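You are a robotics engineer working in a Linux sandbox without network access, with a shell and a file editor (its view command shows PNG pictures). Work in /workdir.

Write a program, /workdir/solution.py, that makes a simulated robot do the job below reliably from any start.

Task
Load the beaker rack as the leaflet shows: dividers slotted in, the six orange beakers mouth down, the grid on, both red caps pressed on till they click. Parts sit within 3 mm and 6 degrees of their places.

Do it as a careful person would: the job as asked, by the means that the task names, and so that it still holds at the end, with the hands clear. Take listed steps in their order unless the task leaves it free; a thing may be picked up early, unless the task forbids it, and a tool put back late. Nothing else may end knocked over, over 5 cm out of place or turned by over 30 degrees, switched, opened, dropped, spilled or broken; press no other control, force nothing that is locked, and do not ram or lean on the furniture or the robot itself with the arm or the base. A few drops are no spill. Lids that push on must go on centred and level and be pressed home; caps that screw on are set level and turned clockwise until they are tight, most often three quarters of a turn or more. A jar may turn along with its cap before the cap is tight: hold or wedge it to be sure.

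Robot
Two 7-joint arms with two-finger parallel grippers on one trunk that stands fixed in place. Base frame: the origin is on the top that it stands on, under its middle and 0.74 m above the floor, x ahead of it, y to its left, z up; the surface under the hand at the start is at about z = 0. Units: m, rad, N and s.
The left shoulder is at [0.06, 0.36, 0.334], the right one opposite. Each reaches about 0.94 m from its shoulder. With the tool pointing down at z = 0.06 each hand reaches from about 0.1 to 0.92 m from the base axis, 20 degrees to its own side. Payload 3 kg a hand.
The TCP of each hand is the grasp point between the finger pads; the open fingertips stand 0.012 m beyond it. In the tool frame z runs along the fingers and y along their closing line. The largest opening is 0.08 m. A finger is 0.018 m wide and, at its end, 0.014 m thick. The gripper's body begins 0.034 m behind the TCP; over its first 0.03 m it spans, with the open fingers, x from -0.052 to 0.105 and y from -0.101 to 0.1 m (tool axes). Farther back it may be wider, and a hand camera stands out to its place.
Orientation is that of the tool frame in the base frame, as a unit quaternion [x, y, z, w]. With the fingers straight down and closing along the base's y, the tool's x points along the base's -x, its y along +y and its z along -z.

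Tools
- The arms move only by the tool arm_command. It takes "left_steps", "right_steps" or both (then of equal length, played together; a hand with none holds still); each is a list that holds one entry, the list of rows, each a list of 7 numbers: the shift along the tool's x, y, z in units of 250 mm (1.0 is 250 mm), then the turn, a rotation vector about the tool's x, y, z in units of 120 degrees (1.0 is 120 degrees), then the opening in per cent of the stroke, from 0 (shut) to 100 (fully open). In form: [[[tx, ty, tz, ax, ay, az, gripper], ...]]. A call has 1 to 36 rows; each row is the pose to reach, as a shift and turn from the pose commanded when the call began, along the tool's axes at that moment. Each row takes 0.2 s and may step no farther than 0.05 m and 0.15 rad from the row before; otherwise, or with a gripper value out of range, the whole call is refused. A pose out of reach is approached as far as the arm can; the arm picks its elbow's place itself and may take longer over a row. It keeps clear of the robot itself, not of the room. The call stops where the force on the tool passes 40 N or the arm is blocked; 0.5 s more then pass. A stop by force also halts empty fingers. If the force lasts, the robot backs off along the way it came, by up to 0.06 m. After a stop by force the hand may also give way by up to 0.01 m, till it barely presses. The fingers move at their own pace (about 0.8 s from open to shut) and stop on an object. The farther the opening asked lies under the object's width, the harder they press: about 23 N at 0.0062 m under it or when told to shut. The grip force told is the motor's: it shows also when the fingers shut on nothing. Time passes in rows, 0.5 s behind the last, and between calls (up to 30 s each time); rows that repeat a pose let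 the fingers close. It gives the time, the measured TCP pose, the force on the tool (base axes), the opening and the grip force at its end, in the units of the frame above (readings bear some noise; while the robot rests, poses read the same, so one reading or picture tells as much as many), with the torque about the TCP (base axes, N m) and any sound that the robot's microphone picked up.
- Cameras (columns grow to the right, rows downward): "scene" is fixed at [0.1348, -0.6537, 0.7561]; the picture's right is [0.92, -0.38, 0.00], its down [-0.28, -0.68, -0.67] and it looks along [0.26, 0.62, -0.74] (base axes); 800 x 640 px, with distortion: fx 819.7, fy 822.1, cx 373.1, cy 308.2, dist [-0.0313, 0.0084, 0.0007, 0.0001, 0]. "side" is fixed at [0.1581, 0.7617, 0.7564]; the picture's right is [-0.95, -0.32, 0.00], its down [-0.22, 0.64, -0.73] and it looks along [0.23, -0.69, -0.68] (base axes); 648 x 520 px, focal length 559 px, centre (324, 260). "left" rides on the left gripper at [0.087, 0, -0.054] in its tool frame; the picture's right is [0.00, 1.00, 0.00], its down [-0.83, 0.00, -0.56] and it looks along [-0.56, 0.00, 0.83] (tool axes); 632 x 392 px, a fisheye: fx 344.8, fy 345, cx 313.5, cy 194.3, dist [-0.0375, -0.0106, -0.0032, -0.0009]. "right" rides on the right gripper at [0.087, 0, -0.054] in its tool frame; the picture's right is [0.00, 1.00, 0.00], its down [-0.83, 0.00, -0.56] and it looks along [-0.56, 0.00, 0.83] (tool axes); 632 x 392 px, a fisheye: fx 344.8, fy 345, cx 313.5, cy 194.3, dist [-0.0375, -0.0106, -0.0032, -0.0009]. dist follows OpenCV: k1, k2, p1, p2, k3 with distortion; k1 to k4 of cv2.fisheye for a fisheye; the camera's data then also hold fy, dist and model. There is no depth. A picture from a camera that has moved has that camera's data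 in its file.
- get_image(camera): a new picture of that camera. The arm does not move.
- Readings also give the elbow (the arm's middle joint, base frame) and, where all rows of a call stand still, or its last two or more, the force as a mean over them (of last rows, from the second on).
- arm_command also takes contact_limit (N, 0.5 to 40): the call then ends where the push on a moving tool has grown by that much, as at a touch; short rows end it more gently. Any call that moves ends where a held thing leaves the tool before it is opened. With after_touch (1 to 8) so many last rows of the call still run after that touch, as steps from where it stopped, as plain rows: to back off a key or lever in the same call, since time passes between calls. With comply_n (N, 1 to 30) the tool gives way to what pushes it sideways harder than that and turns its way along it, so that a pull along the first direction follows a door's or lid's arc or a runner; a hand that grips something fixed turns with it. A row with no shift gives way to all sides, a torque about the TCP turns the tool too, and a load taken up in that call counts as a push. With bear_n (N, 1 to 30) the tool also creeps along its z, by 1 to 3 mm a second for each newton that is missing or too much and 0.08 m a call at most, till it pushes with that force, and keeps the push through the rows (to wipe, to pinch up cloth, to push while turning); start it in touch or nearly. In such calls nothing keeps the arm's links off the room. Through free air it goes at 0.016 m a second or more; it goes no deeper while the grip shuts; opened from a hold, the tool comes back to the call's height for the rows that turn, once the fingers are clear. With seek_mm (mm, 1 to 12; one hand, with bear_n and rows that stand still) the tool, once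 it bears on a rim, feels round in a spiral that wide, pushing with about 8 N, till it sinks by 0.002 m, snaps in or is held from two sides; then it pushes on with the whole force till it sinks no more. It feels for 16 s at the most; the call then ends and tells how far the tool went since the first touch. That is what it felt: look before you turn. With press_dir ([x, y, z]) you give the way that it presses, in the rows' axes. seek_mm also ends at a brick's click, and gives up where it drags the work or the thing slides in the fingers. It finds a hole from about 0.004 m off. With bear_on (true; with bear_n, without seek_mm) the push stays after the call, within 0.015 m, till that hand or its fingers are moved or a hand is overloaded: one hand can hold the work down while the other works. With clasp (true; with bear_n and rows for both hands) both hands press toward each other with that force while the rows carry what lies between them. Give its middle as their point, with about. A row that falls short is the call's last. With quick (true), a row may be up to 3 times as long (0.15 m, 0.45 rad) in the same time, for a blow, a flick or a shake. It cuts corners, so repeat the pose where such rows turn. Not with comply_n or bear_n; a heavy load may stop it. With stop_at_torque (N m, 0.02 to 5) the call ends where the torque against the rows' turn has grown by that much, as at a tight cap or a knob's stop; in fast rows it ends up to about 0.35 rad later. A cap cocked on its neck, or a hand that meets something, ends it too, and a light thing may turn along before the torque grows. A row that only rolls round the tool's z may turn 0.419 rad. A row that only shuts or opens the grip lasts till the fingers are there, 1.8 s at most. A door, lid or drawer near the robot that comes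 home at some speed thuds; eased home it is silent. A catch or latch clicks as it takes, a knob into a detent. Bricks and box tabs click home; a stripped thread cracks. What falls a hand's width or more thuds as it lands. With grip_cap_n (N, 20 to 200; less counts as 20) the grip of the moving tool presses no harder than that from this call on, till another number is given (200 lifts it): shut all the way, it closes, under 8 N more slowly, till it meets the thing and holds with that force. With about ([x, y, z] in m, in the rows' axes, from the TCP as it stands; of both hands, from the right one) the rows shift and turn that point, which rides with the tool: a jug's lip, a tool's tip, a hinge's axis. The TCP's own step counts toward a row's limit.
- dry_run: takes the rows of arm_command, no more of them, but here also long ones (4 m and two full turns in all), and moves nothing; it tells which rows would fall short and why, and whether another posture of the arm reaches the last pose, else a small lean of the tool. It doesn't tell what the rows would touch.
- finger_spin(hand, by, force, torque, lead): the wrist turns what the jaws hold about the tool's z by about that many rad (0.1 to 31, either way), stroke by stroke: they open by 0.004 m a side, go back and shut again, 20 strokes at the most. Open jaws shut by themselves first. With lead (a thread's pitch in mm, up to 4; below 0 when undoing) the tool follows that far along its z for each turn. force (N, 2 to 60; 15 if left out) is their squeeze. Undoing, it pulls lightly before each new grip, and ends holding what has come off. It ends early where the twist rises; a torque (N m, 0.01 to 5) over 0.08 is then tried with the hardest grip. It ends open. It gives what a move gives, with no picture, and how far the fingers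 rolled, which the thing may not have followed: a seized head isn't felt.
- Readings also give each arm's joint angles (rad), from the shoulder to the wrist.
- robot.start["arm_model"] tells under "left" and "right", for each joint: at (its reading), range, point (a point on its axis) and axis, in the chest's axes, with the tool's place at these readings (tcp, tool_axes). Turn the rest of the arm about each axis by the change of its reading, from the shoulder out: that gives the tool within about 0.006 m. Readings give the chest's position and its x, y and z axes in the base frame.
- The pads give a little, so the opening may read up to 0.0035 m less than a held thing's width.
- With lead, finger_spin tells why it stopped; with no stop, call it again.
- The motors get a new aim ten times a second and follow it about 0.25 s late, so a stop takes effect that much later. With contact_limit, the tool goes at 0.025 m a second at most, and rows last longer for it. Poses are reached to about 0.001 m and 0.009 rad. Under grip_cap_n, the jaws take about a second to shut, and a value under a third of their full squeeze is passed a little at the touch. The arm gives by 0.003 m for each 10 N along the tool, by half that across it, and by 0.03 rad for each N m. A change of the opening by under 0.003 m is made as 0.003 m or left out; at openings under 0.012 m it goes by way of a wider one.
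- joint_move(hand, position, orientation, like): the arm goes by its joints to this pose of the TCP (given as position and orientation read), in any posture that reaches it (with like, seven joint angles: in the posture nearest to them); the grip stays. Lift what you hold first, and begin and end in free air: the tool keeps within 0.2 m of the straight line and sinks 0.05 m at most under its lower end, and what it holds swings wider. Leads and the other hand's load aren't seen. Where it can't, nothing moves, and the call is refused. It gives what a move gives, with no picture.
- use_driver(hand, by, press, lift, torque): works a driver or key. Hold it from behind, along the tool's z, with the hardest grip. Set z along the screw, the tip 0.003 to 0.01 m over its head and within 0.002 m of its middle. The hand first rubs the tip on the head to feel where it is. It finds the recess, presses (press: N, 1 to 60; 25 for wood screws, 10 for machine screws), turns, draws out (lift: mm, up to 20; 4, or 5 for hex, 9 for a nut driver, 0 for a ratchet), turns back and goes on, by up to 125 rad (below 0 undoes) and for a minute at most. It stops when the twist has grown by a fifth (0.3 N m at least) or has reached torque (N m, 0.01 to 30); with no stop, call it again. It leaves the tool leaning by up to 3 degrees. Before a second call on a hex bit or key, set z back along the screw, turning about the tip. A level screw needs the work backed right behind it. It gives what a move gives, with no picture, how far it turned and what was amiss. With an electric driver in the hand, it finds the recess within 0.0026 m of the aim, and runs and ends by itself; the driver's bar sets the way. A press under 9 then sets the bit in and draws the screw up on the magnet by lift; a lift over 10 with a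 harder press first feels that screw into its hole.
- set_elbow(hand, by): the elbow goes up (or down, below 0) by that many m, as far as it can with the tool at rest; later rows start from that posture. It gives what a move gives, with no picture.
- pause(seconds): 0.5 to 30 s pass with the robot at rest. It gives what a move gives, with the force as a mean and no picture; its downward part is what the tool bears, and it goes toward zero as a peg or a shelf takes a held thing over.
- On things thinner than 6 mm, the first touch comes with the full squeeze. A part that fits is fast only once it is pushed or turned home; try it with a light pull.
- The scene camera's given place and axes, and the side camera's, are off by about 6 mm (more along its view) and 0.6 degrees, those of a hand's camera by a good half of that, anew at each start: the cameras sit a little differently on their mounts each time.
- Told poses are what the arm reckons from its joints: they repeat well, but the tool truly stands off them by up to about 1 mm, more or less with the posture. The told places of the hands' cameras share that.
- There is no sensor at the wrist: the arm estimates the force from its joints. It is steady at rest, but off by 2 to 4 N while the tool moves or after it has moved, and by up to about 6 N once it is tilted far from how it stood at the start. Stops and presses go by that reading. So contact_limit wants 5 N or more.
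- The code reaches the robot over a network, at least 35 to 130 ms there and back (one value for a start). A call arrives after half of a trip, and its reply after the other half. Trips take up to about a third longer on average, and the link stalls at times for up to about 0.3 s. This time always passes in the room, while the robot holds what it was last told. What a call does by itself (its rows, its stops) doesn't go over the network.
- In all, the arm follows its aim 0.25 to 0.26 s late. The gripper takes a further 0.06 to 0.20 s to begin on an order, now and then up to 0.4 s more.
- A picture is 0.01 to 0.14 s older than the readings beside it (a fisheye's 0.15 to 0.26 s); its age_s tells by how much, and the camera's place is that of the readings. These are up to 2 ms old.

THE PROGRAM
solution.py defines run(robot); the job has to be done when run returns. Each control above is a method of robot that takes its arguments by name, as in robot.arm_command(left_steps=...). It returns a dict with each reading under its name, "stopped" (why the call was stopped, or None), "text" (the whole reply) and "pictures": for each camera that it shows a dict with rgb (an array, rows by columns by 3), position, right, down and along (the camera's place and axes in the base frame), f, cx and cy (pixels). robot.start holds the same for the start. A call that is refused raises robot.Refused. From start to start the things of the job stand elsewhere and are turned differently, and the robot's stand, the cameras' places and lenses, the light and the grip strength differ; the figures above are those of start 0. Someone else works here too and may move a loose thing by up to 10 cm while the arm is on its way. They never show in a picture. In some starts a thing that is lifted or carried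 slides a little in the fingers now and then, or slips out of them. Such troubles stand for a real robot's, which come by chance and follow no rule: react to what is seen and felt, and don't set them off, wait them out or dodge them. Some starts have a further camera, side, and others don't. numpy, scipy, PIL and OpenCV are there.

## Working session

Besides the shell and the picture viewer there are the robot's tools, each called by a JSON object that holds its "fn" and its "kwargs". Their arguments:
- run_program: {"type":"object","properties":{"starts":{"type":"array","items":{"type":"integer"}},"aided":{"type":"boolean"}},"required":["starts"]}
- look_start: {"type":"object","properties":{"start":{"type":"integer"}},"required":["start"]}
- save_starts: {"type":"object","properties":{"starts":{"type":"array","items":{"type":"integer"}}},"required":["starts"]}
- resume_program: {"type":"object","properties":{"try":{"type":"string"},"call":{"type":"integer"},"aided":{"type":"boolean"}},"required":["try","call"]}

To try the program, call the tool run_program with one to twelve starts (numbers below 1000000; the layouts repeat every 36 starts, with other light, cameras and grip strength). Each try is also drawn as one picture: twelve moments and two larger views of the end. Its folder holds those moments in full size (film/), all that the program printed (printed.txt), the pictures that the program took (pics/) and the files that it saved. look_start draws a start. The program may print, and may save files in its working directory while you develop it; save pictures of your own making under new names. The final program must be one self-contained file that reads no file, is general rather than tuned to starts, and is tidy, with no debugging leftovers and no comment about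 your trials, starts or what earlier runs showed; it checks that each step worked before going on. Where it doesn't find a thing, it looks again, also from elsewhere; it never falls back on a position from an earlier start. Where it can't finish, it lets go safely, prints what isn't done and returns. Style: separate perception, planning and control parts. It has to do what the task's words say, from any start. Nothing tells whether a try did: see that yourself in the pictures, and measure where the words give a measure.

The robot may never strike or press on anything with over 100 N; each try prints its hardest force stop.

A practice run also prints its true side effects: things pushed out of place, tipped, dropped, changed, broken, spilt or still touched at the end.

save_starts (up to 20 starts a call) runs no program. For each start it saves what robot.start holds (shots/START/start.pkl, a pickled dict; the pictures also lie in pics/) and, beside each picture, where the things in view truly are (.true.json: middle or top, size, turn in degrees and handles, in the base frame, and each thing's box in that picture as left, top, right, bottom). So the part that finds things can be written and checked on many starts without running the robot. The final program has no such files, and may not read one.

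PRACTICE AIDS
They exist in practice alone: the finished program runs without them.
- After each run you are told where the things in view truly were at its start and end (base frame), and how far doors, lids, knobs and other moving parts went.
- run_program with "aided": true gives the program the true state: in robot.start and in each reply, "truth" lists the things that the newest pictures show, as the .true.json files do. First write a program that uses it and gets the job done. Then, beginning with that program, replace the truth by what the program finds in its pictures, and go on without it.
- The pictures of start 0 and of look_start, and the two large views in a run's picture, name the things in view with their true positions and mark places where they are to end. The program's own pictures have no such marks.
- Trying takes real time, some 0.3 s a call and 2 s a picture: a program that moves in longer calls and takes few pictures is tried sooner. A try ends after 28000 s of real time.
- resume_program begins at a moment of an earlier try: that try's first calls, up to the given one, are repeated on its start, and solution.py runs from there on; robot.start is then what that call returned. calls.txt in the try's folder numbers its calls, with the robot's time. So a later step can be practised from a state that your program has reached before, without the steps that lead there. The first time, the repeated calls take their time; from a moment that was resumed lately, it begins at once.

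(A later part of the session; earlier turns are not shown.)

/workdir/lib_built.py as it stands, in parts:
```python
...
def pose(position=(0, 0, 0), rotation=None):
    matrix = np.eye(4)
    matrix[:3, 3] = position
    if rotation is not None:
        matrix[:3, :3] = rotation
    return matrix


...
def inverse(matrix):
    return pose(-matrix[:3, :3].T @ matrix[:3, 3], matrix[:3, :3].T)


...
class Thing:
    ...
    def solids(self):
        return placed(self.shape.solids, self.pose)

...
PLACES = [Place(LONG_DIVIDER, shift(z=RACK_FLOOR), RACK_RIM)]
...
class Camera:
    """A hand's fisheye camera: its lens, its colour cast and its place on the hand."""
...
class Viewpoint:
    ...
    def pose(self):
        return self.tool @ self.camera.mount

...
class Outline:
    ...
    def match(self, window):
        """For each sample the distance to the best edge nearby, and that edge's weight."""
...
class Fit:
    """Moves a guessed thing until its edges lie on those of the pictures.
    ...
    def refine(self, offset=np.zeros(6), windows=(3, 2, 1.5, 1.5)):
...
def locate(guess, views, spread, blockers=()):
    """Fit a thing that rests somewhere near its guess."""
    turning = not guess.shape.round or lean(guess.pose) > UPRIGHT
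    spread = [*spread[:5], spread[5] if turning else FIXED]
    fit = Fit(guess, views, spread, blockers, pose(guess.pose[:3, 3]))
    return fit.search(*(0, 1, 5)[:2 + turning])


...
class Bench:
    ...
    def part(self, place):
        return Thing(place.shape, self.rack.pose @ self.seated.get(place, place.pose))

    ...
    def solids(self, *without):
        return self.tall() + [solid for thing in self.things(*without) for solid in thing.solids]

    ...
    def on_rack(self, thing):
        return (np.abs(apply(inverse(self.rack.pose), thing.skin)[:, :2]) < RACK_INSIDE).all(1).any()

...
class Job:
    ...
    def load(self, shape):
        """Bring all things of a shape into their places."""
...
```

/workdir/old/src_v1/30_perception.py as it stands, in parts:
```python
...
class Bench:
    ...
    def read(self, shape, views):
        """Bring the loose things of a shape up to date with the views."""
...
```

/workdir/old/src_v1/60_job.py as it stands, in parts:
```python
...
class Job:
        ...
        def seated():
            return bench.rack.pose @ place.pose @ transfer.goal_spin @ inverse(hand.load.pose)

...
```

View /workdir/tmp/a.png

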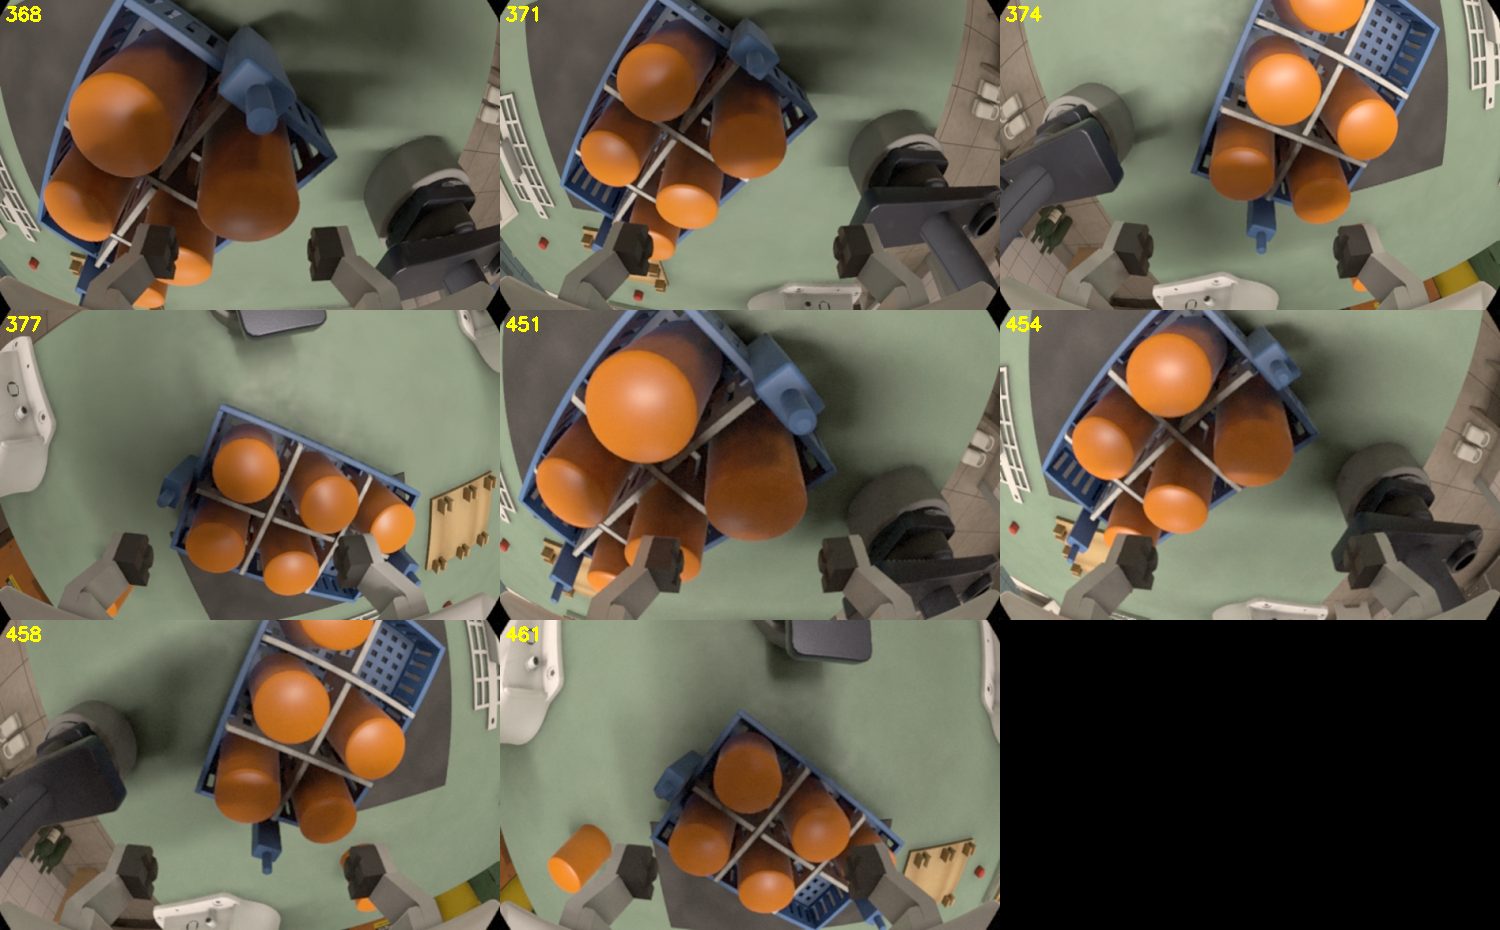

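```bash
cd /workdir; export PYTHONPATH=$PYTHONPATH:/workdir:/workdir/tools OMP_NUM_THREADS=1 OPENBLAS_NUM_THREADS=1; cat tools/case.py; cat > tools/lazy.py <<'EOF'
"""Single views of a recorded try."""
import pickle,glob,cv2,re,numpy as np,lib_built as L,data,state
class Run:
    def __init__(s,name):
        s.name=name; s.lg=data.log(name)
        files=[f for f in sorted(glob.glob(f'/workdir/runs/{name}/pics/*.png'),key=lambda f:int(f.split('/')[-1].split('_')[0])) if '/000_' not in f]
        s.idx=[k for k,(n,kw,r) in enumerate(s.lg) if n=='get_image' and 'pictures' in r]; s.F=dict(zip(s.idx,files)); s.cams={}
        s.S=pickle.load(open(f'/workdir/runs/{name}/states.pkl','rb')); s.notes=open(f'/workdir/runs/{name}/notes.txt').read().split('\n')
    def view(s,k):
        n,kw,r=s.lg[k]; side=kw['camera']; p=dict(r['pictures'][side]); p['rgb']=cv2.imread(s.F[k])[...,::-1].copy()
        rd=next(x[2] for x in s.lg[k::-1] if x[0]!='get_image' and 'left_position' in x[2])
        if side not in s.cams:
            s.cams[side]=c=L.Camera(p); c.mount,c.gains,_=s.S[max(s.S)]['hands'][side]
        return data.view(s.cams[side],side,p,rd)
    def last(s,k,n): return [s.view(i) for i in [i for i in s.idx if i<=k][-n:]]
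    def bench(s,k): return state.load(s.name,k)[0]
    def inspections(s):
        seen=set()
        for l in s.notes:
            m=re.match(r'#(\d+)\s+seat (\d+) (\d+) ([\d.]+)',l)
            if m and int(m[1]) not in seen: seen.add(int(m[1])); yield int(m[1]),int(m[2]),float(m[4])
EOF
cat > tmp/tilt.py <<'EOF'
import sys; from lazy import *
np.set_printoptions(precision=1,suppress=True,linewidth=200)
TILT=(0.006,0.006,0.002,0.02,0.02,0.04)
for name in sys.argv[1:]:
    r=Run(name); print(name)
    for k,pi,sup in list(r.inspections())[:11]:
        b=r.bench(k); V=r.last(k,3); place=L.PLACES[pi]; b.seated[place]=place.pose
        b.loose=[t for t in b.loose if not b.on_rack(t)]
        a=L.locate(b.rack,V,L.SLID,b.solids(b.rack)); t=L.Fit(a,V,TILT,b.solids(b.rack)).refine()
        out=[]
        for rack in (a,t):
            b.rack=rack; part=b.part(place)
            s=L.locate(part,V,(0.005,0.005,L.FIXED if place.shape is L.BEAKER else 0.002,0.002,0.002,0.03),b.solids(place))
            out.append('%.2f %s'%(s.support,(L.inverse(rack.pose@place.pose)@s.pose)[:3,3]*1e3))
        print('  #%d p%d rack %.2f->%.2f tilt %s -> %s z %.1f -> %.1f | seat %s -> %s'%(k,pi,a.support,t.support,np.degrees(a.pose[:2,2]),np.degrees(t.pose[:2,2]),a.pose[2,3]*1e3,t.pose[2,3]*1e3,*out))
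EOF
python3 tmp/tilt.py 036_start171 035_start158 036_start169 035_start151
```

```text
"""A job's state at a call of a recorded try, with the views taken in a range of calls."""
import sys,pickle,glob,cv2,numpy as np
sys.path.insert(0,'/workdir/tools'); sys.path.insert(0,'/workdir')
import lib_built as L, data, state
np.set_printoptions(precision=1,suppress=True,linewidth=200)
def case(run,call,first,last):
    bench,arms,planner,d=state.load(run,call)
    lg=data.log(run); files=[f for f in sorted(glob.glob(f'/workdir/runs/{run}/pics/*.png'),key=lambda f:int(f.split('/')[-1].split('_')[0])) if '/000_' not in f]
    F=dict(zip([k for k,e in enumerate(lg) if e[0]=='get_image'],files[-sum(e[0]=='get_image' for e in lg):]))
    cams={}; views=[]; rd=lg[0][2]
    for k,(n,kw,r) in enumerate(lg[:last+1]):
        if n=='get_image' and k>=first:
            side=kw['camera']; p=dict(r['pictures'][side],rgb=cv2.imread(F[k])[...,::-1].copy())
            if side not in cams:
                cams[side]=L.Camera(p); cams[side].mount,cams[side].gains=d['hands'][side][:2]
            views.append(data.view(cams[side],side,p,rd)); views[-1].k=k
        elif 'left_position' in r: rd=r
    return bench,planner,views,d
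036_start171
  #89 p0 rack 0.89->0.89 tilt [ 0.1 -0. ] -> [ 0.2 -0. ] z 2.7 -> 2.7 | seat 0.86 [1.1 0.3 0.1] -> 0.86 [1.1 0.3 0.2]
  #123 p1 rack 0.91->0.90 tilt [ 0.1 -0. ] -> [0.2 0. ] z 2.7 -> 2.9 | seat 0.82 [0.3 0.  0.4] -> 0.82 [0.4 0.  0.3]
  #157 p2 rack 0.88->0.88 tilt [ 0.1 -0. ] -> [0.1 0. ] z 2.7 -> 3.0 | seat 0.85 [0.8 0.3 0.3] -> 0.83 [0.7 0.1 0.1]
  #206 p3 rack 0.66->0.83 tilt [ 0.1 -0. ] -> [-1.2  0. ] z 2.7 -> 2.6 | seat 0.89 [-2.   0.7 -0.1] -> 0.95 [-1.1  0.1  0. ]
  #234 p3 rack 0.75->0.85 tilt [ 0.1 -0. ] -> [-1.3  0.1] z 2.7 -> 2.7 | seat 0.71 [-0.3  0.8 -0.1] -> 0.77 [ 0.7 -0.2 -0. ]
  #272 p4 rack 0.84->0.84 tilt [ 0.1 -0. ] -> [ 0.2 -0. ] z 2.7 -> 2.7 | seat 0.87 [0.2 0.9 0. ] -> 0.87 [0.2 1.  0. ]
  #307 p5 rack 0.83->0.83 tilt [ 0.1 -0. ] -> [0.1 0.1] z 2.7 -> 2.6 | seat 0.76 [-1.1 -0.1 -0. ] -> 0.76 [-1.2 -0.1  0.1]
  #342 p8 rack 0.78->0.78 tilt [ 0.1 -0. ] -> [ 0.1 -0.1] z 2.7 -> 2.6 | seat 0.82 [ 0.9  1.5 -0. ] -> 0.82 [1.  1.5 0. ]
  #377 p7 rack 0.53->0.79 tilt [ 0.1 -0. ] -> [-1.6  0.1] z 2.7 -> 2.4 | seat 0.43 [-0.2  1.  -0. ] -> 0.72 [0.3 0.9 0.1]
  #461 p7 rack 0.54->0.82 tilt [ 0.1 -0. ] -> [-1.4 -0.1] z 2.7 -> 2.6 | seat 0.51 [-2.9  1.  -0.1] -> 0.71 [-2.2  0.5  0.1]
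  #528 p7 rack 0.53->0.81 tilt [ 0.1 -0. ] -> [-1.4 -0.1] z 2.7 -> 2.6 | seat 0.48 [-1.8  1.4 -0. ] -> 0.71 [-1.4  0.8  0. ]
035_start158
  #91 p0 rack 0.91->0.91 tilt [-0.   0.1] -> [-0.1 -0.1] z 2.7 -> 2.8 | seat 0.82 [ 0.7 -0.4  0.5] -> 0.81 [ 0.8 -0.3  0.3]
  #125 p2 rack 0.91->0.91 tilt [-0.   0.1] -> [-0.  0.] z 2.7 -> 2.9 | seat 0.79 [-1.  -0.1  0.4] -> 0.79 [-1.  -0.1  0.2]
  #160 p1 rack 0.88->0.88 tilt [-0.   0.1] -> [0.  0.1] z 2.7 -> 2.8 | seat 0.84 [-0.2 -0.2  0.3] -> 0.83 [-0.2 -0.2  0.2]
  #228 p3 rack 0.86->0.86 tilt [-0.   0.1] -> [-0.   0.1] z 2.7 -> 2.7 | seat 0.90 [-2.1  2.   0. ] -> 0.89 [-2.1  2.   0. ]
  #256 p3 rack 0.85->0.86 tilt [-0.   0.1] -> [0.1 0. ] z 2.7 -> 2.7 | seat 0.81 [-0.  -0.2  0. ] -> 0.81 [-0.1 -0.1 -0. ]
  #295 p7 rack 0.80->0.80 tilt [-0.   0.1] -> [0.1 0.1] z 2.7 -> 2.7 | seat 0.77 [-0.2 -0.2  0. ] -> 0.77 [-0.3 -0.2  0. ]
  #336 p8 rack 0.56->0.77 tilt [-0.   0.1] -> [-1.5  0.1] z 2.7 -> 2.8 | seat 0.51 [-2.   1.3 -0.1] -> 0.72 [-0.1  0.8 -0. ]
  #394 p8 rack 0.63->0.82 tilt [-0.   0.1] -> [-1.4  0.1] z 2.7 -> 2.9 | seat 0.52 [-1.8  0.8 -0.1] -> 0.85 [-0.2  0.2 -0. ]
  #457 p8 rack 0.56->0.77 tilt [-0.   0.1] -> [-1.4  0.2] z 2.7 -> 3.0 | seat 0.58 [-2.  -0.7 -0.1] -> 0.78 [-0.4 -1.  -0.1]
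  #523 p8 rack 0.61->0.81 tilt [-0.   0.1] -> [-1.5  0.1] z 2.7 -> 3.0 | seat 0.58 [-1.8  1.7 -0.1] -> 0.81 [-0.3  1.2 -0. ]
  #552 p8 rack 0.60->0.80 tilt [-0.   0.1] -> [-1.5  0.1] z 2.7 -> 2.9 | seat 0.56 [ 0.7  0.  -0.1] -> 0.70 [ 2.7 -0.4 -0.1]
036_start169
  #88 p0 rack 0.91->0.91 tilt [-1.3  0.1] -> [-1.3  0.1] z 2.7 -> 2.6 | seat 0.83 [ 0.9 -0.4  0.1] -> 0.85 [ 0.8 -0.5  0.3]
  #124 p1 rack 0.92->0.91 tilt [-1.3  0.1] -> [-1.2  0. ] z 2.7 -> 2.7 | seat 0.85 [-0.3 -0.4  0.1] -> 0.82 [-0.4 -0.5  0. ]
  #160 p2 rack 0.89->0.89 tilt [-1.3  0.1] -> [-1.3  0.1] z 2.7 -> 2.9 | seat 0.79 [0.3 0.1 0.5] -> 0.79 [0.3 0.1 0.3]
  #202 p4 rack 0.85->0.85 tilt [-1.3  0.1] -> [-1.2  0. ] z 2.7 -> 2.9 | seat 0.78 [-0.3  0.9  0.1] -> 0.78 [-0.3  0.9  0. ]
  #244 p5 rack 0.86->0.87 tilt [-1.3  0.1] -> [-1.4 -0. ] z 2.7 -> 2.6 | seat 0.82 [-0.2 -0.3  0. ] -> 0.84 [-0.2 -0.4  0. ]
  #281 p6 rack 0.79->0.79 tilt [-1.3  0.1] -> [-1.1  0.2] z 2.7 -> 2.5 | seat 0.85 [-0.   0.2 -0. ] -> 0.85 [0.  0.3 0.1]
  #318 p3 rack 0.78->0.78 tilt [-1.3  0.1] -> [-1.3  0. ] z 2.7 -> 2.4 | seat 0.81 [ 0.  -0.2 -0. ] -> 0.80 [ 0.1 -0.2  0. ]
  #356 p7 rack 0.77->0.76 tilt [-1.3  0.1] -> [-1.2 -0.1] z 2.7 -> 2.7 | seat 0.67 [ 1.4  0.3 -0. ] -> 0.67 [1.6 0.3 0. ]
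  #393 p8 rack 0.78->0.79 tilt [-1.3  0.1] -> [-1.2  0.1] z 2.7 -> 2.6 | seat 0.86 [-0.2  0.2 -0. ] -> 0.86 [-0.2  0.3  0. ]
  #426 p9 rack 0.83->0.83 tilt [-1.3  0.1] -> [-1.3 -0.1] z 2.7 -> 2.8 | seat 0.98 [ 0.4 -0.2  1.2] -> 0.98 [ 0.5 -0.3  1.1]
035_start151
  #89 p0 rack 0.91->0.91 tilt [-0.1  0.1] -> [-0.1 -0.1] z 2.7 -> 2.7 | seat 0.83 [0.9 0.3 0.1] -> 0.84 [0.9 0.3 0.1]
  #123 p2 rack 0.91->0.91 tilt [-0.1  0.1] -> [-0.   0.1] z 2.7 -> 2.8 | seat 0.83 [ 0.1 -0.4  0.4] -> 0.83 [ 0.  -0.4  0.3]
  #156 p1 rack 0.87->0.87 tilt [-0.1  0.1] -> [-0.   0.1] z 2.7 -> 2.8 | seat 0.88 [-0.7 -0.1  0.3] -> 0.88 [-0.7 -0.   0.3]
  #194 p7 rack 0.87->0.87 tilt [-0.1  0.1] -> [-0.1  0.2] z 2.7 -> 2.8 | seat 0.74 [1.  0.1 0.1] -> 0.73 [ 1.  -0.   0.1]
  #232 p3 rack 0.88->0.88 tilt [-0.1  0.1] -> [-0.1  0.1] z 2.7 -> 2.7 | seat 0.75 [ 0.3 -0.4 -0. ] -> 0.78 [ 0.3 -0.4  0. ]
  #269 p4 rack 0.86->0.86 tilt [-0.1  0.1] -> [-0.   0.1] z 2.7 -> 2.5 | seat 0.82 [ 0.2 -0.9 -0. ] -> 0.83 [ 0.1 -0.8  0. ]
  #305 p8 rack 0.84->0.84 tilt [-0.1  0.1] -> [0.  0.1] z 2.7 -> 2.7 | seat 0.86 [ 0.3 -0.6  0.1] -> 0.85 [ 0.2 -0.6  0. ]
  #342 p6 rack 0.84->0.84 tilt [-0.1  0.1] -> [-0.1  0. ] z 2.7 -> 2.8 | seat 0.91 [ 1.2 -0.5  0. ] -> 0.92 [ 1.2 -0.5 -0. ]
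  #380 p5 rack 0.77->0.76 tilt [-0.1  0.1] -> [-0.2  0.2] z 2.7 -> 2.9 | seat 0.82 [ 0.7 -0.3  0. ] -> 0.83 [ 0.7 -0.4  0. ]
  #415 p9 rack 0.75->0.75 tilt [-0.1  0.1] -> [-0.2  0. ] z 2.7 -> 2.9 | seat 0.95 [ 0.2 -0.4  1.2] -> 0.95 [ 0.4 -0.4  1.1]
```

```bash
cd /workdir; wc -l src/*.py; grep -n "def \|^class " src/30_perception.py
```

```text
    47 src/00_head.py
   169 src/10_geometry.py
   288 src/20_shapes.py
   697 src/30_perception.py
   700 src/40_planning.py
   278 src/50_control.py
   519 src/60_job.py
  2698 total
12:class Camera:
15:    def __init__(self, picture):
29:    def project(self, points):
35:    def frames(self, pixels):
40:    def balance(self, rgb):
50:class Viewpoint:
53:    def __init__(self, camera, tool, opening):
58:    def pose(self):
62:    def eye(self):
65:    def past(self, cargo):
70:    def project(self, points):
73:    def shows(self, points, blockers=()):
81:    def depth(self, solids):
92:    def clear(self, blockers):
97:class View(Viewpoint):
100:    def __init__(self, camera, rgb, tool, opening):
105:    def gradient(self):
110:    def colours(self):
126:    def tint(self, colour, points):
131:def sample(image, pixels):
136:def morph(mask, operation, size):
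140:class Outline:
143:    def __init__(self, thing, view, frame, blockers):
177:    def strength(self, offsets):
184:    def score(self, steps):
192:    def match(self, window):
209:class Sighting(Thing):
216:class Fit:
223:    def __init__(self, guess, views, spread, blockers=(), frame=None):
228:    def pose(self, offset):
231:    def outlines(self, offset):
236:    def refine(self, offset=np.zeros(6), windows=(3, 2, 1.5, 1.5)):
252:    def search(self, *freedoms):
269:def footprint(solids, points, z):
274:class Plan:
277:    def __init__(self, views, outline, blockers=(), cell=0.003):
285:    def layers(self, colour, z):
291:    def share(self, colour, z):
295:    def candidates(self, shape, rests, least, most):
326:def adjust_mount(camera, sightings):
334:    def misfit(unknowns):
357:def locate(guess, views, spread, blockers=()):
365:def plain(sighting, least=0.55):
369:def plainest(sightings):
373:def calibrate(camera, views, rack):
392:def turns(shape, step=5 * DEGREE):
396:class Traces:
401:    def __init__(self, colour, views, outline, known, backdrop, table):
421:    def evidence(self, points):
428:    def score(self, shape, poses):
443:    def candidates(self, shape, spot, most=4):
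466:def settle(guess, views, blockers):
471:    def fit(frame):
496:def marked(thing, views, blockers):
504:def in_hand(load, views, tool, spread, blockers=()):
511:def clings(load, view, blockers):
518:class Bench:
523:    def __init__(self, fixed):
533:    def part(self, place):
536:    def things(self, *without):
541:    def tall(self):
544:    def solids(self, *without):
547:    def height(self):
551:    def backdrop(self):
555:    def vacant(self, shape):
558:    def lying(self, shape):
561:    def missing(self, shape):
564:    def on_rack(self, thing):
567:    def misplacement(self, place):
572:    def unseat(self, place):
578:    def replace(self, old, new=None):
582:    def supposing(self, old, new):
587:    def admit(self, sightings, least=0.62):
594:    def plan(self, views, cell):
597:    def read_table(self, views):
613:    def read_bare(self, views):
622:    def guess_rack(self, views):
626:    def read_rack(self, views, blockers=()):
635:    def read_stand(self, views):
650:    def _slotted(stand, views):
657:    def read_upright(self, shape, views):
667:    def forget_moved(self, views):
679:    def suspects(self, shape, views, spot):
689:    def read_seat(self, place, views, noise):
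```

```bash
cd /workdir; cat src/00_head.py; cat tmp/tilt.py; cat tools/lazy.py
```

```text
"""Load the beaker rack as its leaflet shows.

The order is: long divider, two short dividers, six beakers mouth down, the
grid, and two caps pressed on until they click.

The file has five parts: geometry, the shapes of the things, perception,
planning and control, followed by the job that ties them together.
Poses are 4 x 4 matrices in the base frame; units are m, rad, N and s.
"""
import contextlib
import itertools
import math
from dataclasses import dataclass, field
from functools import cache, cached_property

import cv2
import numpy as np
from scipy import ndimage
from scipy.optimize import least_squares, linear_sum_assignment
from scipy.spatial.transform import Rotation

DEGREE = math.pi / 180
SIDES = ("right", "left")


class Setback(Exception):
    """A step did not work; it may be tried again."""


class Refusal(Setback):
    """The robot would not carry out a call."""


class Impasse(Setback):
    """An arm has no clear way to where it should go."""


class Loss(Setback):
    """A thing is not where it was thought to be."""

    def __init__(self, thing):
        super().__init__(f"the {thing.shape.name} is lost")
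        self.thing = thing


class GiveUp(Exception):
    """The job cannot be finished."""
import sys; from lazy import *
np.set_printoptions(precision=1,suppress=True,linewidth=200)
TILT=(0.006,0.006,0.002,0.02,0.02,0.04)
for name in sys.argv[1:]:
    r=Run(name); print(name)
    for k,pi,sup in list(r.inspections())[:11]:
        b=r.bench(k); V=r.last(k,3); place=L.PLACES[pi]; b.seated[place]=place.pose
        b.loose=[t for t in b.loose if not b.on_rack(t)]
        a=L.locate(b.rack,V,L.SLID,b.solids(b.rack)); t=L.Fit(a,V,TILT,b.solids(b.rack)).refine()
        out=[]
        for rack in (a,t):
            b.rack=rack; part=b.part(place)
            s=L.locate(part,V,(0.005,0.005,L.FIXED if place.shape is L.BEAKER else 0.002,0.002,0.002,0.03),b.solids(place))
            out.append('%.2f %s'%(s.support,(L.inverse(rack.pose@place.pose)@s.pose)[:3,3]*1e3))
        print('  #%d p%d rack %.2f->%.2f tilt %s -> %s z %.1f -> %.1f | seat %s -> %s'%(k,pi,a.support,t.support,np.degrees(a.pose[:2,2]),np.degrees(t.pose[:2,2]),a.pose[2,3]*1e3,t.pose[2,3]*1e3,*out))
"""Single views of a recorded try."""
import pickle,glob,cv2,re,numpy as np,lib_built as L,data,state
class Run:
    def __init__(s,name):
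        s.name=name; s.lg=data.log(name)
        files=[f for f in sorted(glob.glob(f'/workdir/runs/{name}/pics/*.png'),key=lambda f:int(f.split('/')[-1].split('_')[0])) if '/000_' not in f]
        s.idx=[k for k,(n,kw,r) in enumerate(s.lg) if n=='get_image' and 'pictures' in r]; s.F=dict(zip(s.idx,files)); s.cams={}
        s.S=pickle.load(open(f'/workdir/runs/{name}/states.pkl','rb')); s.notes=open(f'/workdir/runs/{name}/notes.txt').read().split('\n')
    def view(s,k):
        n,kw,r=s.lg[k]; side=kw['camera']; p=dict(r['pictures'][side]); p['rgb']=cv2.imread(s.F[k])[...,::-1].copy()
        rd=next(x[2] for x in s.lg[k::-1] if x[0]!='get_image' and 'left_position' in x[2])
        if side not in s.cams:
            s.cams[side]=c=L.Camera(p); c.mount,c.gains,_=s.S[max(s.S)]['hands'][side]
        return data.view(s.cams[side],side,p,rd)
    def last(s,k,n): return [s.view(i) for i in [i for i in s.idx if i<=k][-n:]]
    def bench(s,k): return state.load(s.name,k)[0]
    def inspections(s):
        seen=set()
        for l in s.notes:
            m=re.match(r'#(\d+)\s+seat (\d+) (\d+) ([\d.]+)',l)
            if m and int(m[1]) not in seen: seen.add(int(m[1])); yield int(m[1]),int(m[2]),float(m[4])
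```

```bash
cd /workdir; sed -n 1,400p src/30_perception.py
```

```text
# =============================================================================
# Perception
# =============================================================================

TABLE_TINT = np.array([0.85, 1, 0.85])
WORKSPACE = rectangle(0.45, 0.9, 0.45, 0.15)
FAINT_EDGE = 3.0
GRAZING = 0.25
MAT = 0.0027    # how high the rack stands over the table


class Camera:
    """A hand's fisheye camera: its lens, its colour cast and its place on the hand."""

    def __init__(self, picture):
        self.mount = CAMERA_MOUNT
        self.focal = np.array([picture["f"], picture["fy"]])
        self.centre = np.array([picture["cx"], picture["cy"]])
        self.distortion = np.r_[picture["dist"][::-1], 1]
        self.gains = None
        self.size = picture["rgb"].shape[1::-1]
        pixels = np.dstack(np.meshgrid(*map(np.arange, self.size)))
        self.usable = self.frames(pixels)
        flat = (pixels - self.centre) / self.focal
        angles = np.linspace(0, 1.3, 200)
        angle = np.interp(np.linalg.norm(flat, axis=2), angles * np.polyval(self.distortion, angles ** 2), angles)
        self.rays = np.dstack([unit(flat) * np.sin(angle)[..., None], np.cos(angle)])

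    def project(self, points):
        radius = np.hypot(points[..., 0], points[..., 1]) + 1e-12
        angle = np.minimum(np.arctan2(radius, points[..., 2]), 1.4)
        scale = angle * np.polyval(self.distortion, angle ** 2) / radius
        return points[..., :2] * scale[..., None] * self.focal + self.centre

    def frames(self, pixels):
        """Which pixels lie in the part of the picture that the lens draws well."""
        inside = ((pixels > 3) & (pixels < np.subtract(self.size, 4))).all(-1)
        return inside & (np.linalg.norm((pixels - self.centre) / self.focal, axis=-1) < 0.95)

    def balance(self, rgb):
        """The picture without its colour cast, which the first sight of the table tells."""
        rgb = rgb.astype(np.float32)
        if self.gains is None:
            hue, saturation, _ = cv2.split(cv2.cvtColor(rgb, cv2.COLOR_RGB2HSV))
            table = np.median(rgb[(hue > 62) & (hue < 170) & (saturation > 0.08)], axis=0)
            self.gains = (TABLE_TINT * table[1] / table).astype(np.float32)
        return rgb * self.gains


class Viewpoint:
    """A hand's camera at a pose of the tool."""

    def __init__(self, camera, tool, opening):
        self.camera, self.tool = camera, tool
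        self.hand = placed(grown(BODY_SOLIDS[:1], 0.003) + grown(finger_solids(opening), 0.0015), tool)

    @property
    def pose(self):
        return self.tool @ self.camera.mount

    @property
    def eye(self):
        return self.pose[:3, 3]

    def past(self, cargo):
        """Take into account what the hand holds, given in the tool frame."""
        self.hand += placed(grown(cargo, 0.002), self.tool)
        return self

    def project(self, points):
        return self.camera.project(apply(inverse(self.pose), points))

    def shows(self, points, blockers=()):
        """Which points are in the picture and in front of the hand and the blockers."""
        shown = self.camera.frames(self.project(points))
        for solid in [*self.hand, *blockers]:
            if shown.any():
                shown[shown] = ~solid.hides(self.eye, points[shown])
        return shown

    def depth(self, solids):
        """For each pixel the distance to the nearest of the solids, 9 m where there is none."""
        coarse = self.camera.rays[1::3, 1::3]
        rays = coarse.reshape(-1, 3) @ self.pose[:3, :3].T
        depth = np.full(len(rays), 9, np.float32)
        for solid in solids:
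            enter, leave = solid.span(self.eye, rays)
            depth = np.where(enter < np.minimum(leave, depth), enter, depth)
        depth = cv2.erode(np.float32(depth).reshape(coarse.shape[:2]), np.ones((3, 3)))
        return cv2.resize(depth, self.camera.size, interpolation=cv2.INTER_NEAREST_EXACT)

    def clear(self, blockers):
        """The pixels that show none of the hand and the blockers."""
        return np.float32((self.depth([*self.hand, *blockers]) > 1) & self.camera.usable)


class View(Viewpoint):
    """A picture from a hand's camera, with the tool's pose at that moment."""

    def __init__(self, camera, rgb, tool, opening):
        super().__init__(camera, tool, opening)
        self.rgb = camera.balance(rgb)

    @cached_property
    def gradient(self):
        smooth = cv2.GaussianBlur(self.rgb, (0, 0), 0.7)
        return [cv2.Sobel(smooth, -1, *order, ksize=3) / 8 for order in ((1, 0), (0, 1))]

    @cached_property
    def colours(self):
        smooth = cv2.GaussianBlur(self.rgb, (0, 0), 0.8)
        hue, saturation, value = cv2.split(cv2.cvtColor(smooth, cv2.COLOR_RGB2HSV))
        red, green, blue = cv2.split(smooth + 4)
        table = (green > 1.07 * red) & (green > 1.07 * blue)
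        light = np.median(value[table]) if table.any() else 100
        masks = {"table": table,
                 "covered": ~table,
                 "blue": (blue > 1.25 * red) & (blue > 1.1 * green),
                 "orange": ndimage.binary_fill_holes((hue > 13) & (hue < 40) & (saturation > 0.45)),
                 "red": ndimage.binary_fill_holes((wrap(hue + 3, 360) ** 2 < 256) & (saturation > 0.35) & (value > 25)),
                 "wood": (hue > 18) & (hue < 46) & (saturation > 0.22) & (saturation < 0.62),
                 "dark": ~table & (saturation < 0.3) & (value < 0.62 * light),
                 "pale": ~table & (saturation < 0.22) & (value > 0.62 * light)}
        return {name: mask.astype(np.float32) for name, mask in masks.items()}

    def tint(self, colour, points):
        """How much of a colour the picture has at the points."""
        return sample(self.colours[colour], self.project(points)[None])[0]


def sample(image, pixels):
    """An image read between its pixels; the pixels come as rows by columns by 2."""
    return cv2.remap(image, pixels.astype(np.float32), None, cv2.INTER_LINEAR)


def morph(mask, operation, size):
    return cv2.morphologyEx(mask, operation, cv2.getStructuringElement(cv2.MORPH_ELLIPSE, (size, size)))


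class Outline:
    """The edges of a thing that one view should show, and how they shift with its pose."""

    def __init__(self, thing, view, frame, blockers):
        shape, self.view = thing.shape, view
        points, first, second = shape.edges.transpose(1, 0, 2)
        sight = unit(apply(inverse(thing.pose), view.eye) - points)
        front, rear = (first * sight).sum(1) > 0, (second * sight).sum(1) > 0
        crease = front & rear & shape.creased & (np.maximum(first[:, 2], second[:, 2]) > 0.9)
        sense = np.where(np.where(crease, first[:, 2] > 0.9, front), 1, -1)
        kept = (front != rear) | crease
        if shape.sheet:         # its face is darker than its surroundings where it overhangs
            kept = (first * sight).sum(1) > GRAZING
            sense = np.where(first @ thing.pose[2, :3] < -0.1, -1, 1)
        along = (unit(np.cross(first, second)) * sense[:, None])[kept] @ thing.pose[:3, :3].T
        points = apply(thing.pose, points[kept])
        shown = view.shows(points, blockers)
        for solid in thing.solids:
            shown[shown] = ~solid.hides(view.eye, points[shown], shape.lattice)
        self.points = points = points[shown]
        along = along[shown]

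        self.pixels = view.project(points)
        slopes = np.stack([view.project(points + 1e-5 * axis) - self.pixels for axis in np.eye(3)], 2) / 1e-5
        tangents = unit((slopes @ along[:, :, None])[:, :, 0])
        self.normals = np.c_[-tangents[:, 1], tangents[:, 0]]
        axes = frame[:3, :3].T
        motions = [np.broadcast_to(axis, points.shape) for axis in axes]
        motions += [np.cross(axis, points - frame[:3, 3]) for axis in axes]
        self.flow = slopes @ np.stack(motions, 2)
        self.rows = (self.normals[:, None] @ self.flow)[:, 0]
        self.colour = view.colours[shape.colour] if shape.round else None
        self.sheen = 0.004 * np.linalg.norm(self.rows[:, :3], axis=1)   # how far in a round thing's rim may glare
        self.signed = shape.contrast is not None
        weights = np.float32(shape.contrast) if self.signed else None
        self.gradient = [image @ weights if self.signed else image for image in view.gradient]

    def strength(self, offsets):
        """How strong the edges are when shifted by the offsets (tries by samples by 2)."""
        across, down = (sample(image, self.pixels + offsets) for image in self.gradient)
        if self.signed:
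            return -(across * self.normals[:, 0] + down * self.normals[:, 1])
        return np.linalg.norm(across * self.normals[:, :1] + down * self.normals[:, 1:], axis=2)

    def score(self, steps):
        """How well the edges fit after each of the steps of the pose."""
        total = []
        for chunk in np.array_split(steps, len(steps) // 2000 + 1):
            strength = self.strength(np.einsum("nij,kj->kni", self.flow, chunk))
            total.append((strength / (np.abs(strength) + 2 * FAINT_EDGE)).sum(1))
        return np.concatenate(total)

    def match(self, window):
        """For each sample the distance to the best edge nearby, and that edge's weight."""
        offsets = np.arange(-window - 0.5, window + 0.6, 0.5)
        profile = self.strength(offsets[:, None, None] * self.normals)
        low, middle, high = profile[:-2], profile[1:-1], profile[2:]
        peaks = np.where((middle > low) & (middle >= high), middle, 0)
        best = (peaks / (1 + (offsets[1:-1, None] / window) ** 2)).argmax(0), np.arange(profile.shape[1])
        bend = np.minimum((low + high - 2 * middle)[best], -1e-6)
        distance = offsets[1:-1][best[0]] + np.clip(0.25 * (low - high)[best] / bend, -0.5, 0.5)
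        strength = np.maximum(peaks[best], 0)
        if self.colour is not None:
            inward = distance - np.maximum(2.5, np.outer((0, 0.5, 1), self.sheen))
            strength *= sample(self.colour, self.pixels + inward[..., None] * self.normals).max(0)
        return distance, strength ** 2 / (strength ** 2 + FAINT_EDGE ** 2)


@dataclass(eq=False)
class Sighting(Thing):
    """A fitted thing, with the number of edge samples in view and the fit's information matrix."""

    count: int = 0
    information: np.ndarray = None


class Fit:
    """Moves a guessed thing until its edges lie on those of the pictures.

    `spread` says how far the guess may be off in each of the six freedoms of the
    frame, which is the thing's own unless another is given.
    """

    def __init__(self, guess, views, spread, blockers=(), frame=None):
        self.guess, self.views, self.blockers = guess, views, blockers
        self.spread = np.asarray(spread, float)
        self.frame = guess.pose if frame is None else frame

    def pose(self, offset):
        return self.frame @ twist(offset) @ inverse(self.frame) @ self.guess.pose

    def outlines(self, offset):
        thing = Thing(self.guess.shape, self.pose(offset))
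        outlines = [Outline(thing, view, self.frame, self.blockers) for view in self.views]
        return [outline for outline in outlines if len(outline.pixels) > 5]

    def refine(self, offset=np.zeros(6), windows=(3, 2, 1.5, 1.5)):
        for window in windows:
            outlines = self.outlines(offset)
            if not outlines:
                return Sighting(self.guess.shape, self.guess.pose)
            rows = np.vstack([outline.rows for outline in outlines])
            distance, weight = np.hstack([outline.match(window) for outline in outlines])
            step = np.zeros(6)
            for scale in (window, 1, 0.6, 0.6):
                weighted = rows.T * weight / (1 + ((distance - rows @ step) / scale) ** 2)
                information = weighted @ rows + np.diag(self.spread ** -2)
                step = np.linalg.solve(information, weighted @ distance - offset / self.spread ** 2)
            offset = offset + step
        support = np.mean((np.abs(distance - rows @ step) < 1.2) & (weight > 0.3))
        return Sighting(self.guess.shape, self.pose(offset), support, len(rows), information)

    def search(self, *freedoms):
        """Sweep through the spread of these freedoms and refine the most promising places."""
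        outlines, freedoms = self.outlines(np.zeros(6)), list(freedoms)
        if not outlines:
            return Sighting(self.guess.shape, self.guess.pose)
        rows = np.vstack([outline.rows for outline in outlines])
        counts = np.percentile(np.abs(rows[:, freedoms]), 80, axis=0) * self.spread[freedoms] / 1.5 + 0.5
        counts /= max(1, np.prod(2 * counts + 1) * len(rows) / 1e7) ** (1 / len(freedoms))
        lattice = np.meshgrid(*[np.linspace(-1, 1, 2 * math.ceil(count) + 1) for count in counts])
        steps = np.zeros((lattice[0].size, 6))
        steps[:, freedoms] = np.stack(lattice, -1).reshape(-1, len(freedoms)) * self.spread[freedoms]
        scores = sum(outline.score(steps) for outline in outlines).reshape(lattice[0].shape)
        peaks = np.flatnonzero((scores == ndimage.maximum_filter(scores, 5)) & (scores >= scores.max() * 0.6))
        peaks = peaks[np.argsort(-scores.flat[peaks])][:4]
        return plainest([self.refine(steps[peak]) for peak in peaks] or [self.refine()])


def footprint(solids, points, z):
    """The distance of the solids from points of the table raised to that height."""
    return np.min([solid.distance(points + z * Z) for solid in solids], axis=0)


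class Plan:
    """Views laid flat on level planes over a part of the table."""

    def __init__(self, views, outline, blockers=(), cell=0.003):
        self.views, self.blockers, self.cell = views, blockers, cell
        axes = [np.arange(low, high, cell) for low, high in zip(outline.min(0), outline.max(0))]
        self.points = np.dstack(np.meshgrid(*axes, [0.0], indexing="ij"))
        corners = np.int32((outline - outline.min(0)) / cell)[:, ::-1]
        self.within = cv2.fillConvexPoly(np.zeros(self.points.shape[:2], np.uint8), corners, 1)
        self.clear = [view.clear(blockers) for view in views]

    def layers(self, colour, z):
        """For each view, where that plane has the colour, and where it is seen at all."""
        for view, clear in zip(self.views, self.clear):
            pixels = view.project(self.points + z * Z)
            yield sample(view.colours[colour] * clear, pixels), sample(clear, pixels)

    def share(self, colour, z):
        coloured, seen = np.sum(list(self.layers(colour, z)), axis=0)
        return coloured / np.maximum(seen, 1), np.minimum(seen, 1)

    def candidates(self, shape, rests, least, most):
        """Places where the shape's sections have its colour and their borders have not.

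        `rests` are the poses to try at the origin; the best places come first.
        """
        levels = shape.levels
        shares = [self.share(shape.colour, z) for z in levels]
        radius = np.linalg.norm(shape.skin[:, :2], axis=1).max()
        span = np.arange(-(cells := math.ceil((radius + 0.015) / self.cell)), cells + 1) * self.cell
        local = np.dstack(np.meshgrid(span, span, [0.0], indexing="ij"))
        scores = []
        for rest in rests:
            sums = np.zeros((4, *self.points.shape[:2]), np.float32)
            for z, (share, seen) in zip(levels, shares):
                distance = footprint(placed(shape.solids, rest), local, z)
                for k, part in enumerate((distance < 0.0005, (distance > 0.004) & (distance < 0.012))):
                    kernel = np.float32(part / max(part.sum(), 1) / len(levels))
                    sums[2 * k] += cv2.filter2D(share, -1, kernel, borderType=cv2.BORDER_CONSTANT)
                    sums[2 * k + 1] += cv2.filter2D(seen, -1, kernel, borderType=cv2.BORDER_CONSTANT)
            scores.append(sums[0] / np.maximum(sums[1], 0.6) - 0.6 * sums[2] / np.maximum(sums[3], 0.3))
        best, score = np.argmax(scores, axis=0), np.max(scores, axis=0) * self.within
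        found = []
        while len(found) < most and score.max() > least:
            index = np.unravel_index(score.argmax(), score.shape)
            thing = Thing(shape, pose(self.points[index]) @ rests[best[index]], score[index])
            found.append(thing)
            score[footprint(thing.solids, self.points, levels[0]) < 0.015] = 0
            score[np.linalg.norm(self.points - self.points[index], axis=2) < 0.8 * radius] = 0
        return found


def adjust_mount(camera, sightings):
    """Set the camera's place on its hand so that its (view, sighting) pairs of the rack agree."""
    before = camera.mount
    seen = [inverse(view.pose) @ sighting.pose for view, sighting in sightings]
    wander = np.diag(np.repeat([0.0002, 0.0004], 3) ** 2)
    weights = [np.linalg.cholesky(np.linalg.inv(np.linalg.inv(sighting.information) + wander)).T
               for _, sighting in sightings]

    def misfit(unknowns):
        mount, thing = before @ twist(unknowns[:6]), sightings[0][1].pose @ twist(unknowns[6:])
        errors = [weight @ untwist(inverse(view.tool @ mount @ relative) @ thing)
                  for (view, _), relative, weight in zip(sightings, seen, weights)]
        errors += [untwist(inverse(CAMERA_MOUNT) @ mount) / np.repeat([0.005, 0.015], 3),
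                   [(thing[2, 3] - MAT) / 0.0002] * 2]
        return np.concatenate(errors)

    result = least_squares(misfit, np.zeros(12), loss="soft_l1", f_scale=2, x_scale=0.001)
    camera.mount = before @ twist(result.x[:6])
    return sightings[0][1].pose @ twist(result.x[6:])


FIXED = 1e-4
ROUGH = (0.01, 0.01, 0.002, 0.01, 0.01, 0.06)
NEAR = (0.004, 0.004, 0.001, 0.005, 0.005, 0.03)
SLID = (0.006, 0.006, 1e-5, 1e-5, 1e-5, 0.04)
TUMBLED = (0.005, 0.005, 0.005, 0.15, 0.1, 0.1)
CLINGING = (0.002, 0.006, 0.002, 0.03, 0.03, FIXED)
UPRIGHT = 6 * DEGREE
WIDE_WINDOWS = (6, 5, 4, 3, 2, 1.5, 1.5)


def locate(guess, views, spread, blockers=()):
    """Fit a thing that rests somewhere near its guess."""
    turning = not guess.shape.round or lean(guess.pose) > UPRIGHT
    spread = [*spread[:5], spread[5] if turning else FIXED]
    fit = Fit(guess, views, spread, blockers, pose(guess.pose[:3, 3]))
    return fit.search(*(0, 1, 5)[:2 + turning])


def plain(sighting, least=0.55):
    return sighting.count >= 20 and sighting.support >= least


def plainest(sightings):
    return max(sightings, key=lambda sighting: sighting.support * (sighting.count >= 20))


def calibrate(camera, views, rack):
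    """Calibrate a camera on views of the rack; give the rack, or None if the views disagree."""
    wide, narrow = (0.015, 0.015, 0.008, 0.03, 0.03, 0.08), (0.004, 0.004, 0.003, 0.03, 0.03, 0.02)
    rack = plainest(locate(rack, [view], wide) for view in views)
    before = camera.mount
    for spread in (wide, narrow, narrow):
        sightings = [locate(rack, [view], spread) for view in views]
        least = max(0.75, max(sighting.support for sighting in sightings) - 0.12)
        pairs = [pair for pair in zip(views, sightings) if plain(pair[1], least)]
        if len(pairs) < 3:
            break
        rack = Thing(RACK, adjust_mount(camera, pairs))
    else:
        if len(pairs) > 3 and max(gap(rack.pose, sighting.pose)[0] for _, sighting in pairs) < 0.0025:
            return rack
    camera.mount = before
    return None


def turns(shape, step=5 * DEGREE):
    return [turn(Z, angle) for angle in np.arange(0, shape.symmetry or step, step)]


class Traces:
    """Where the views show a colour that no known thing accounts for."""

    HEIGHT = 0.15
```

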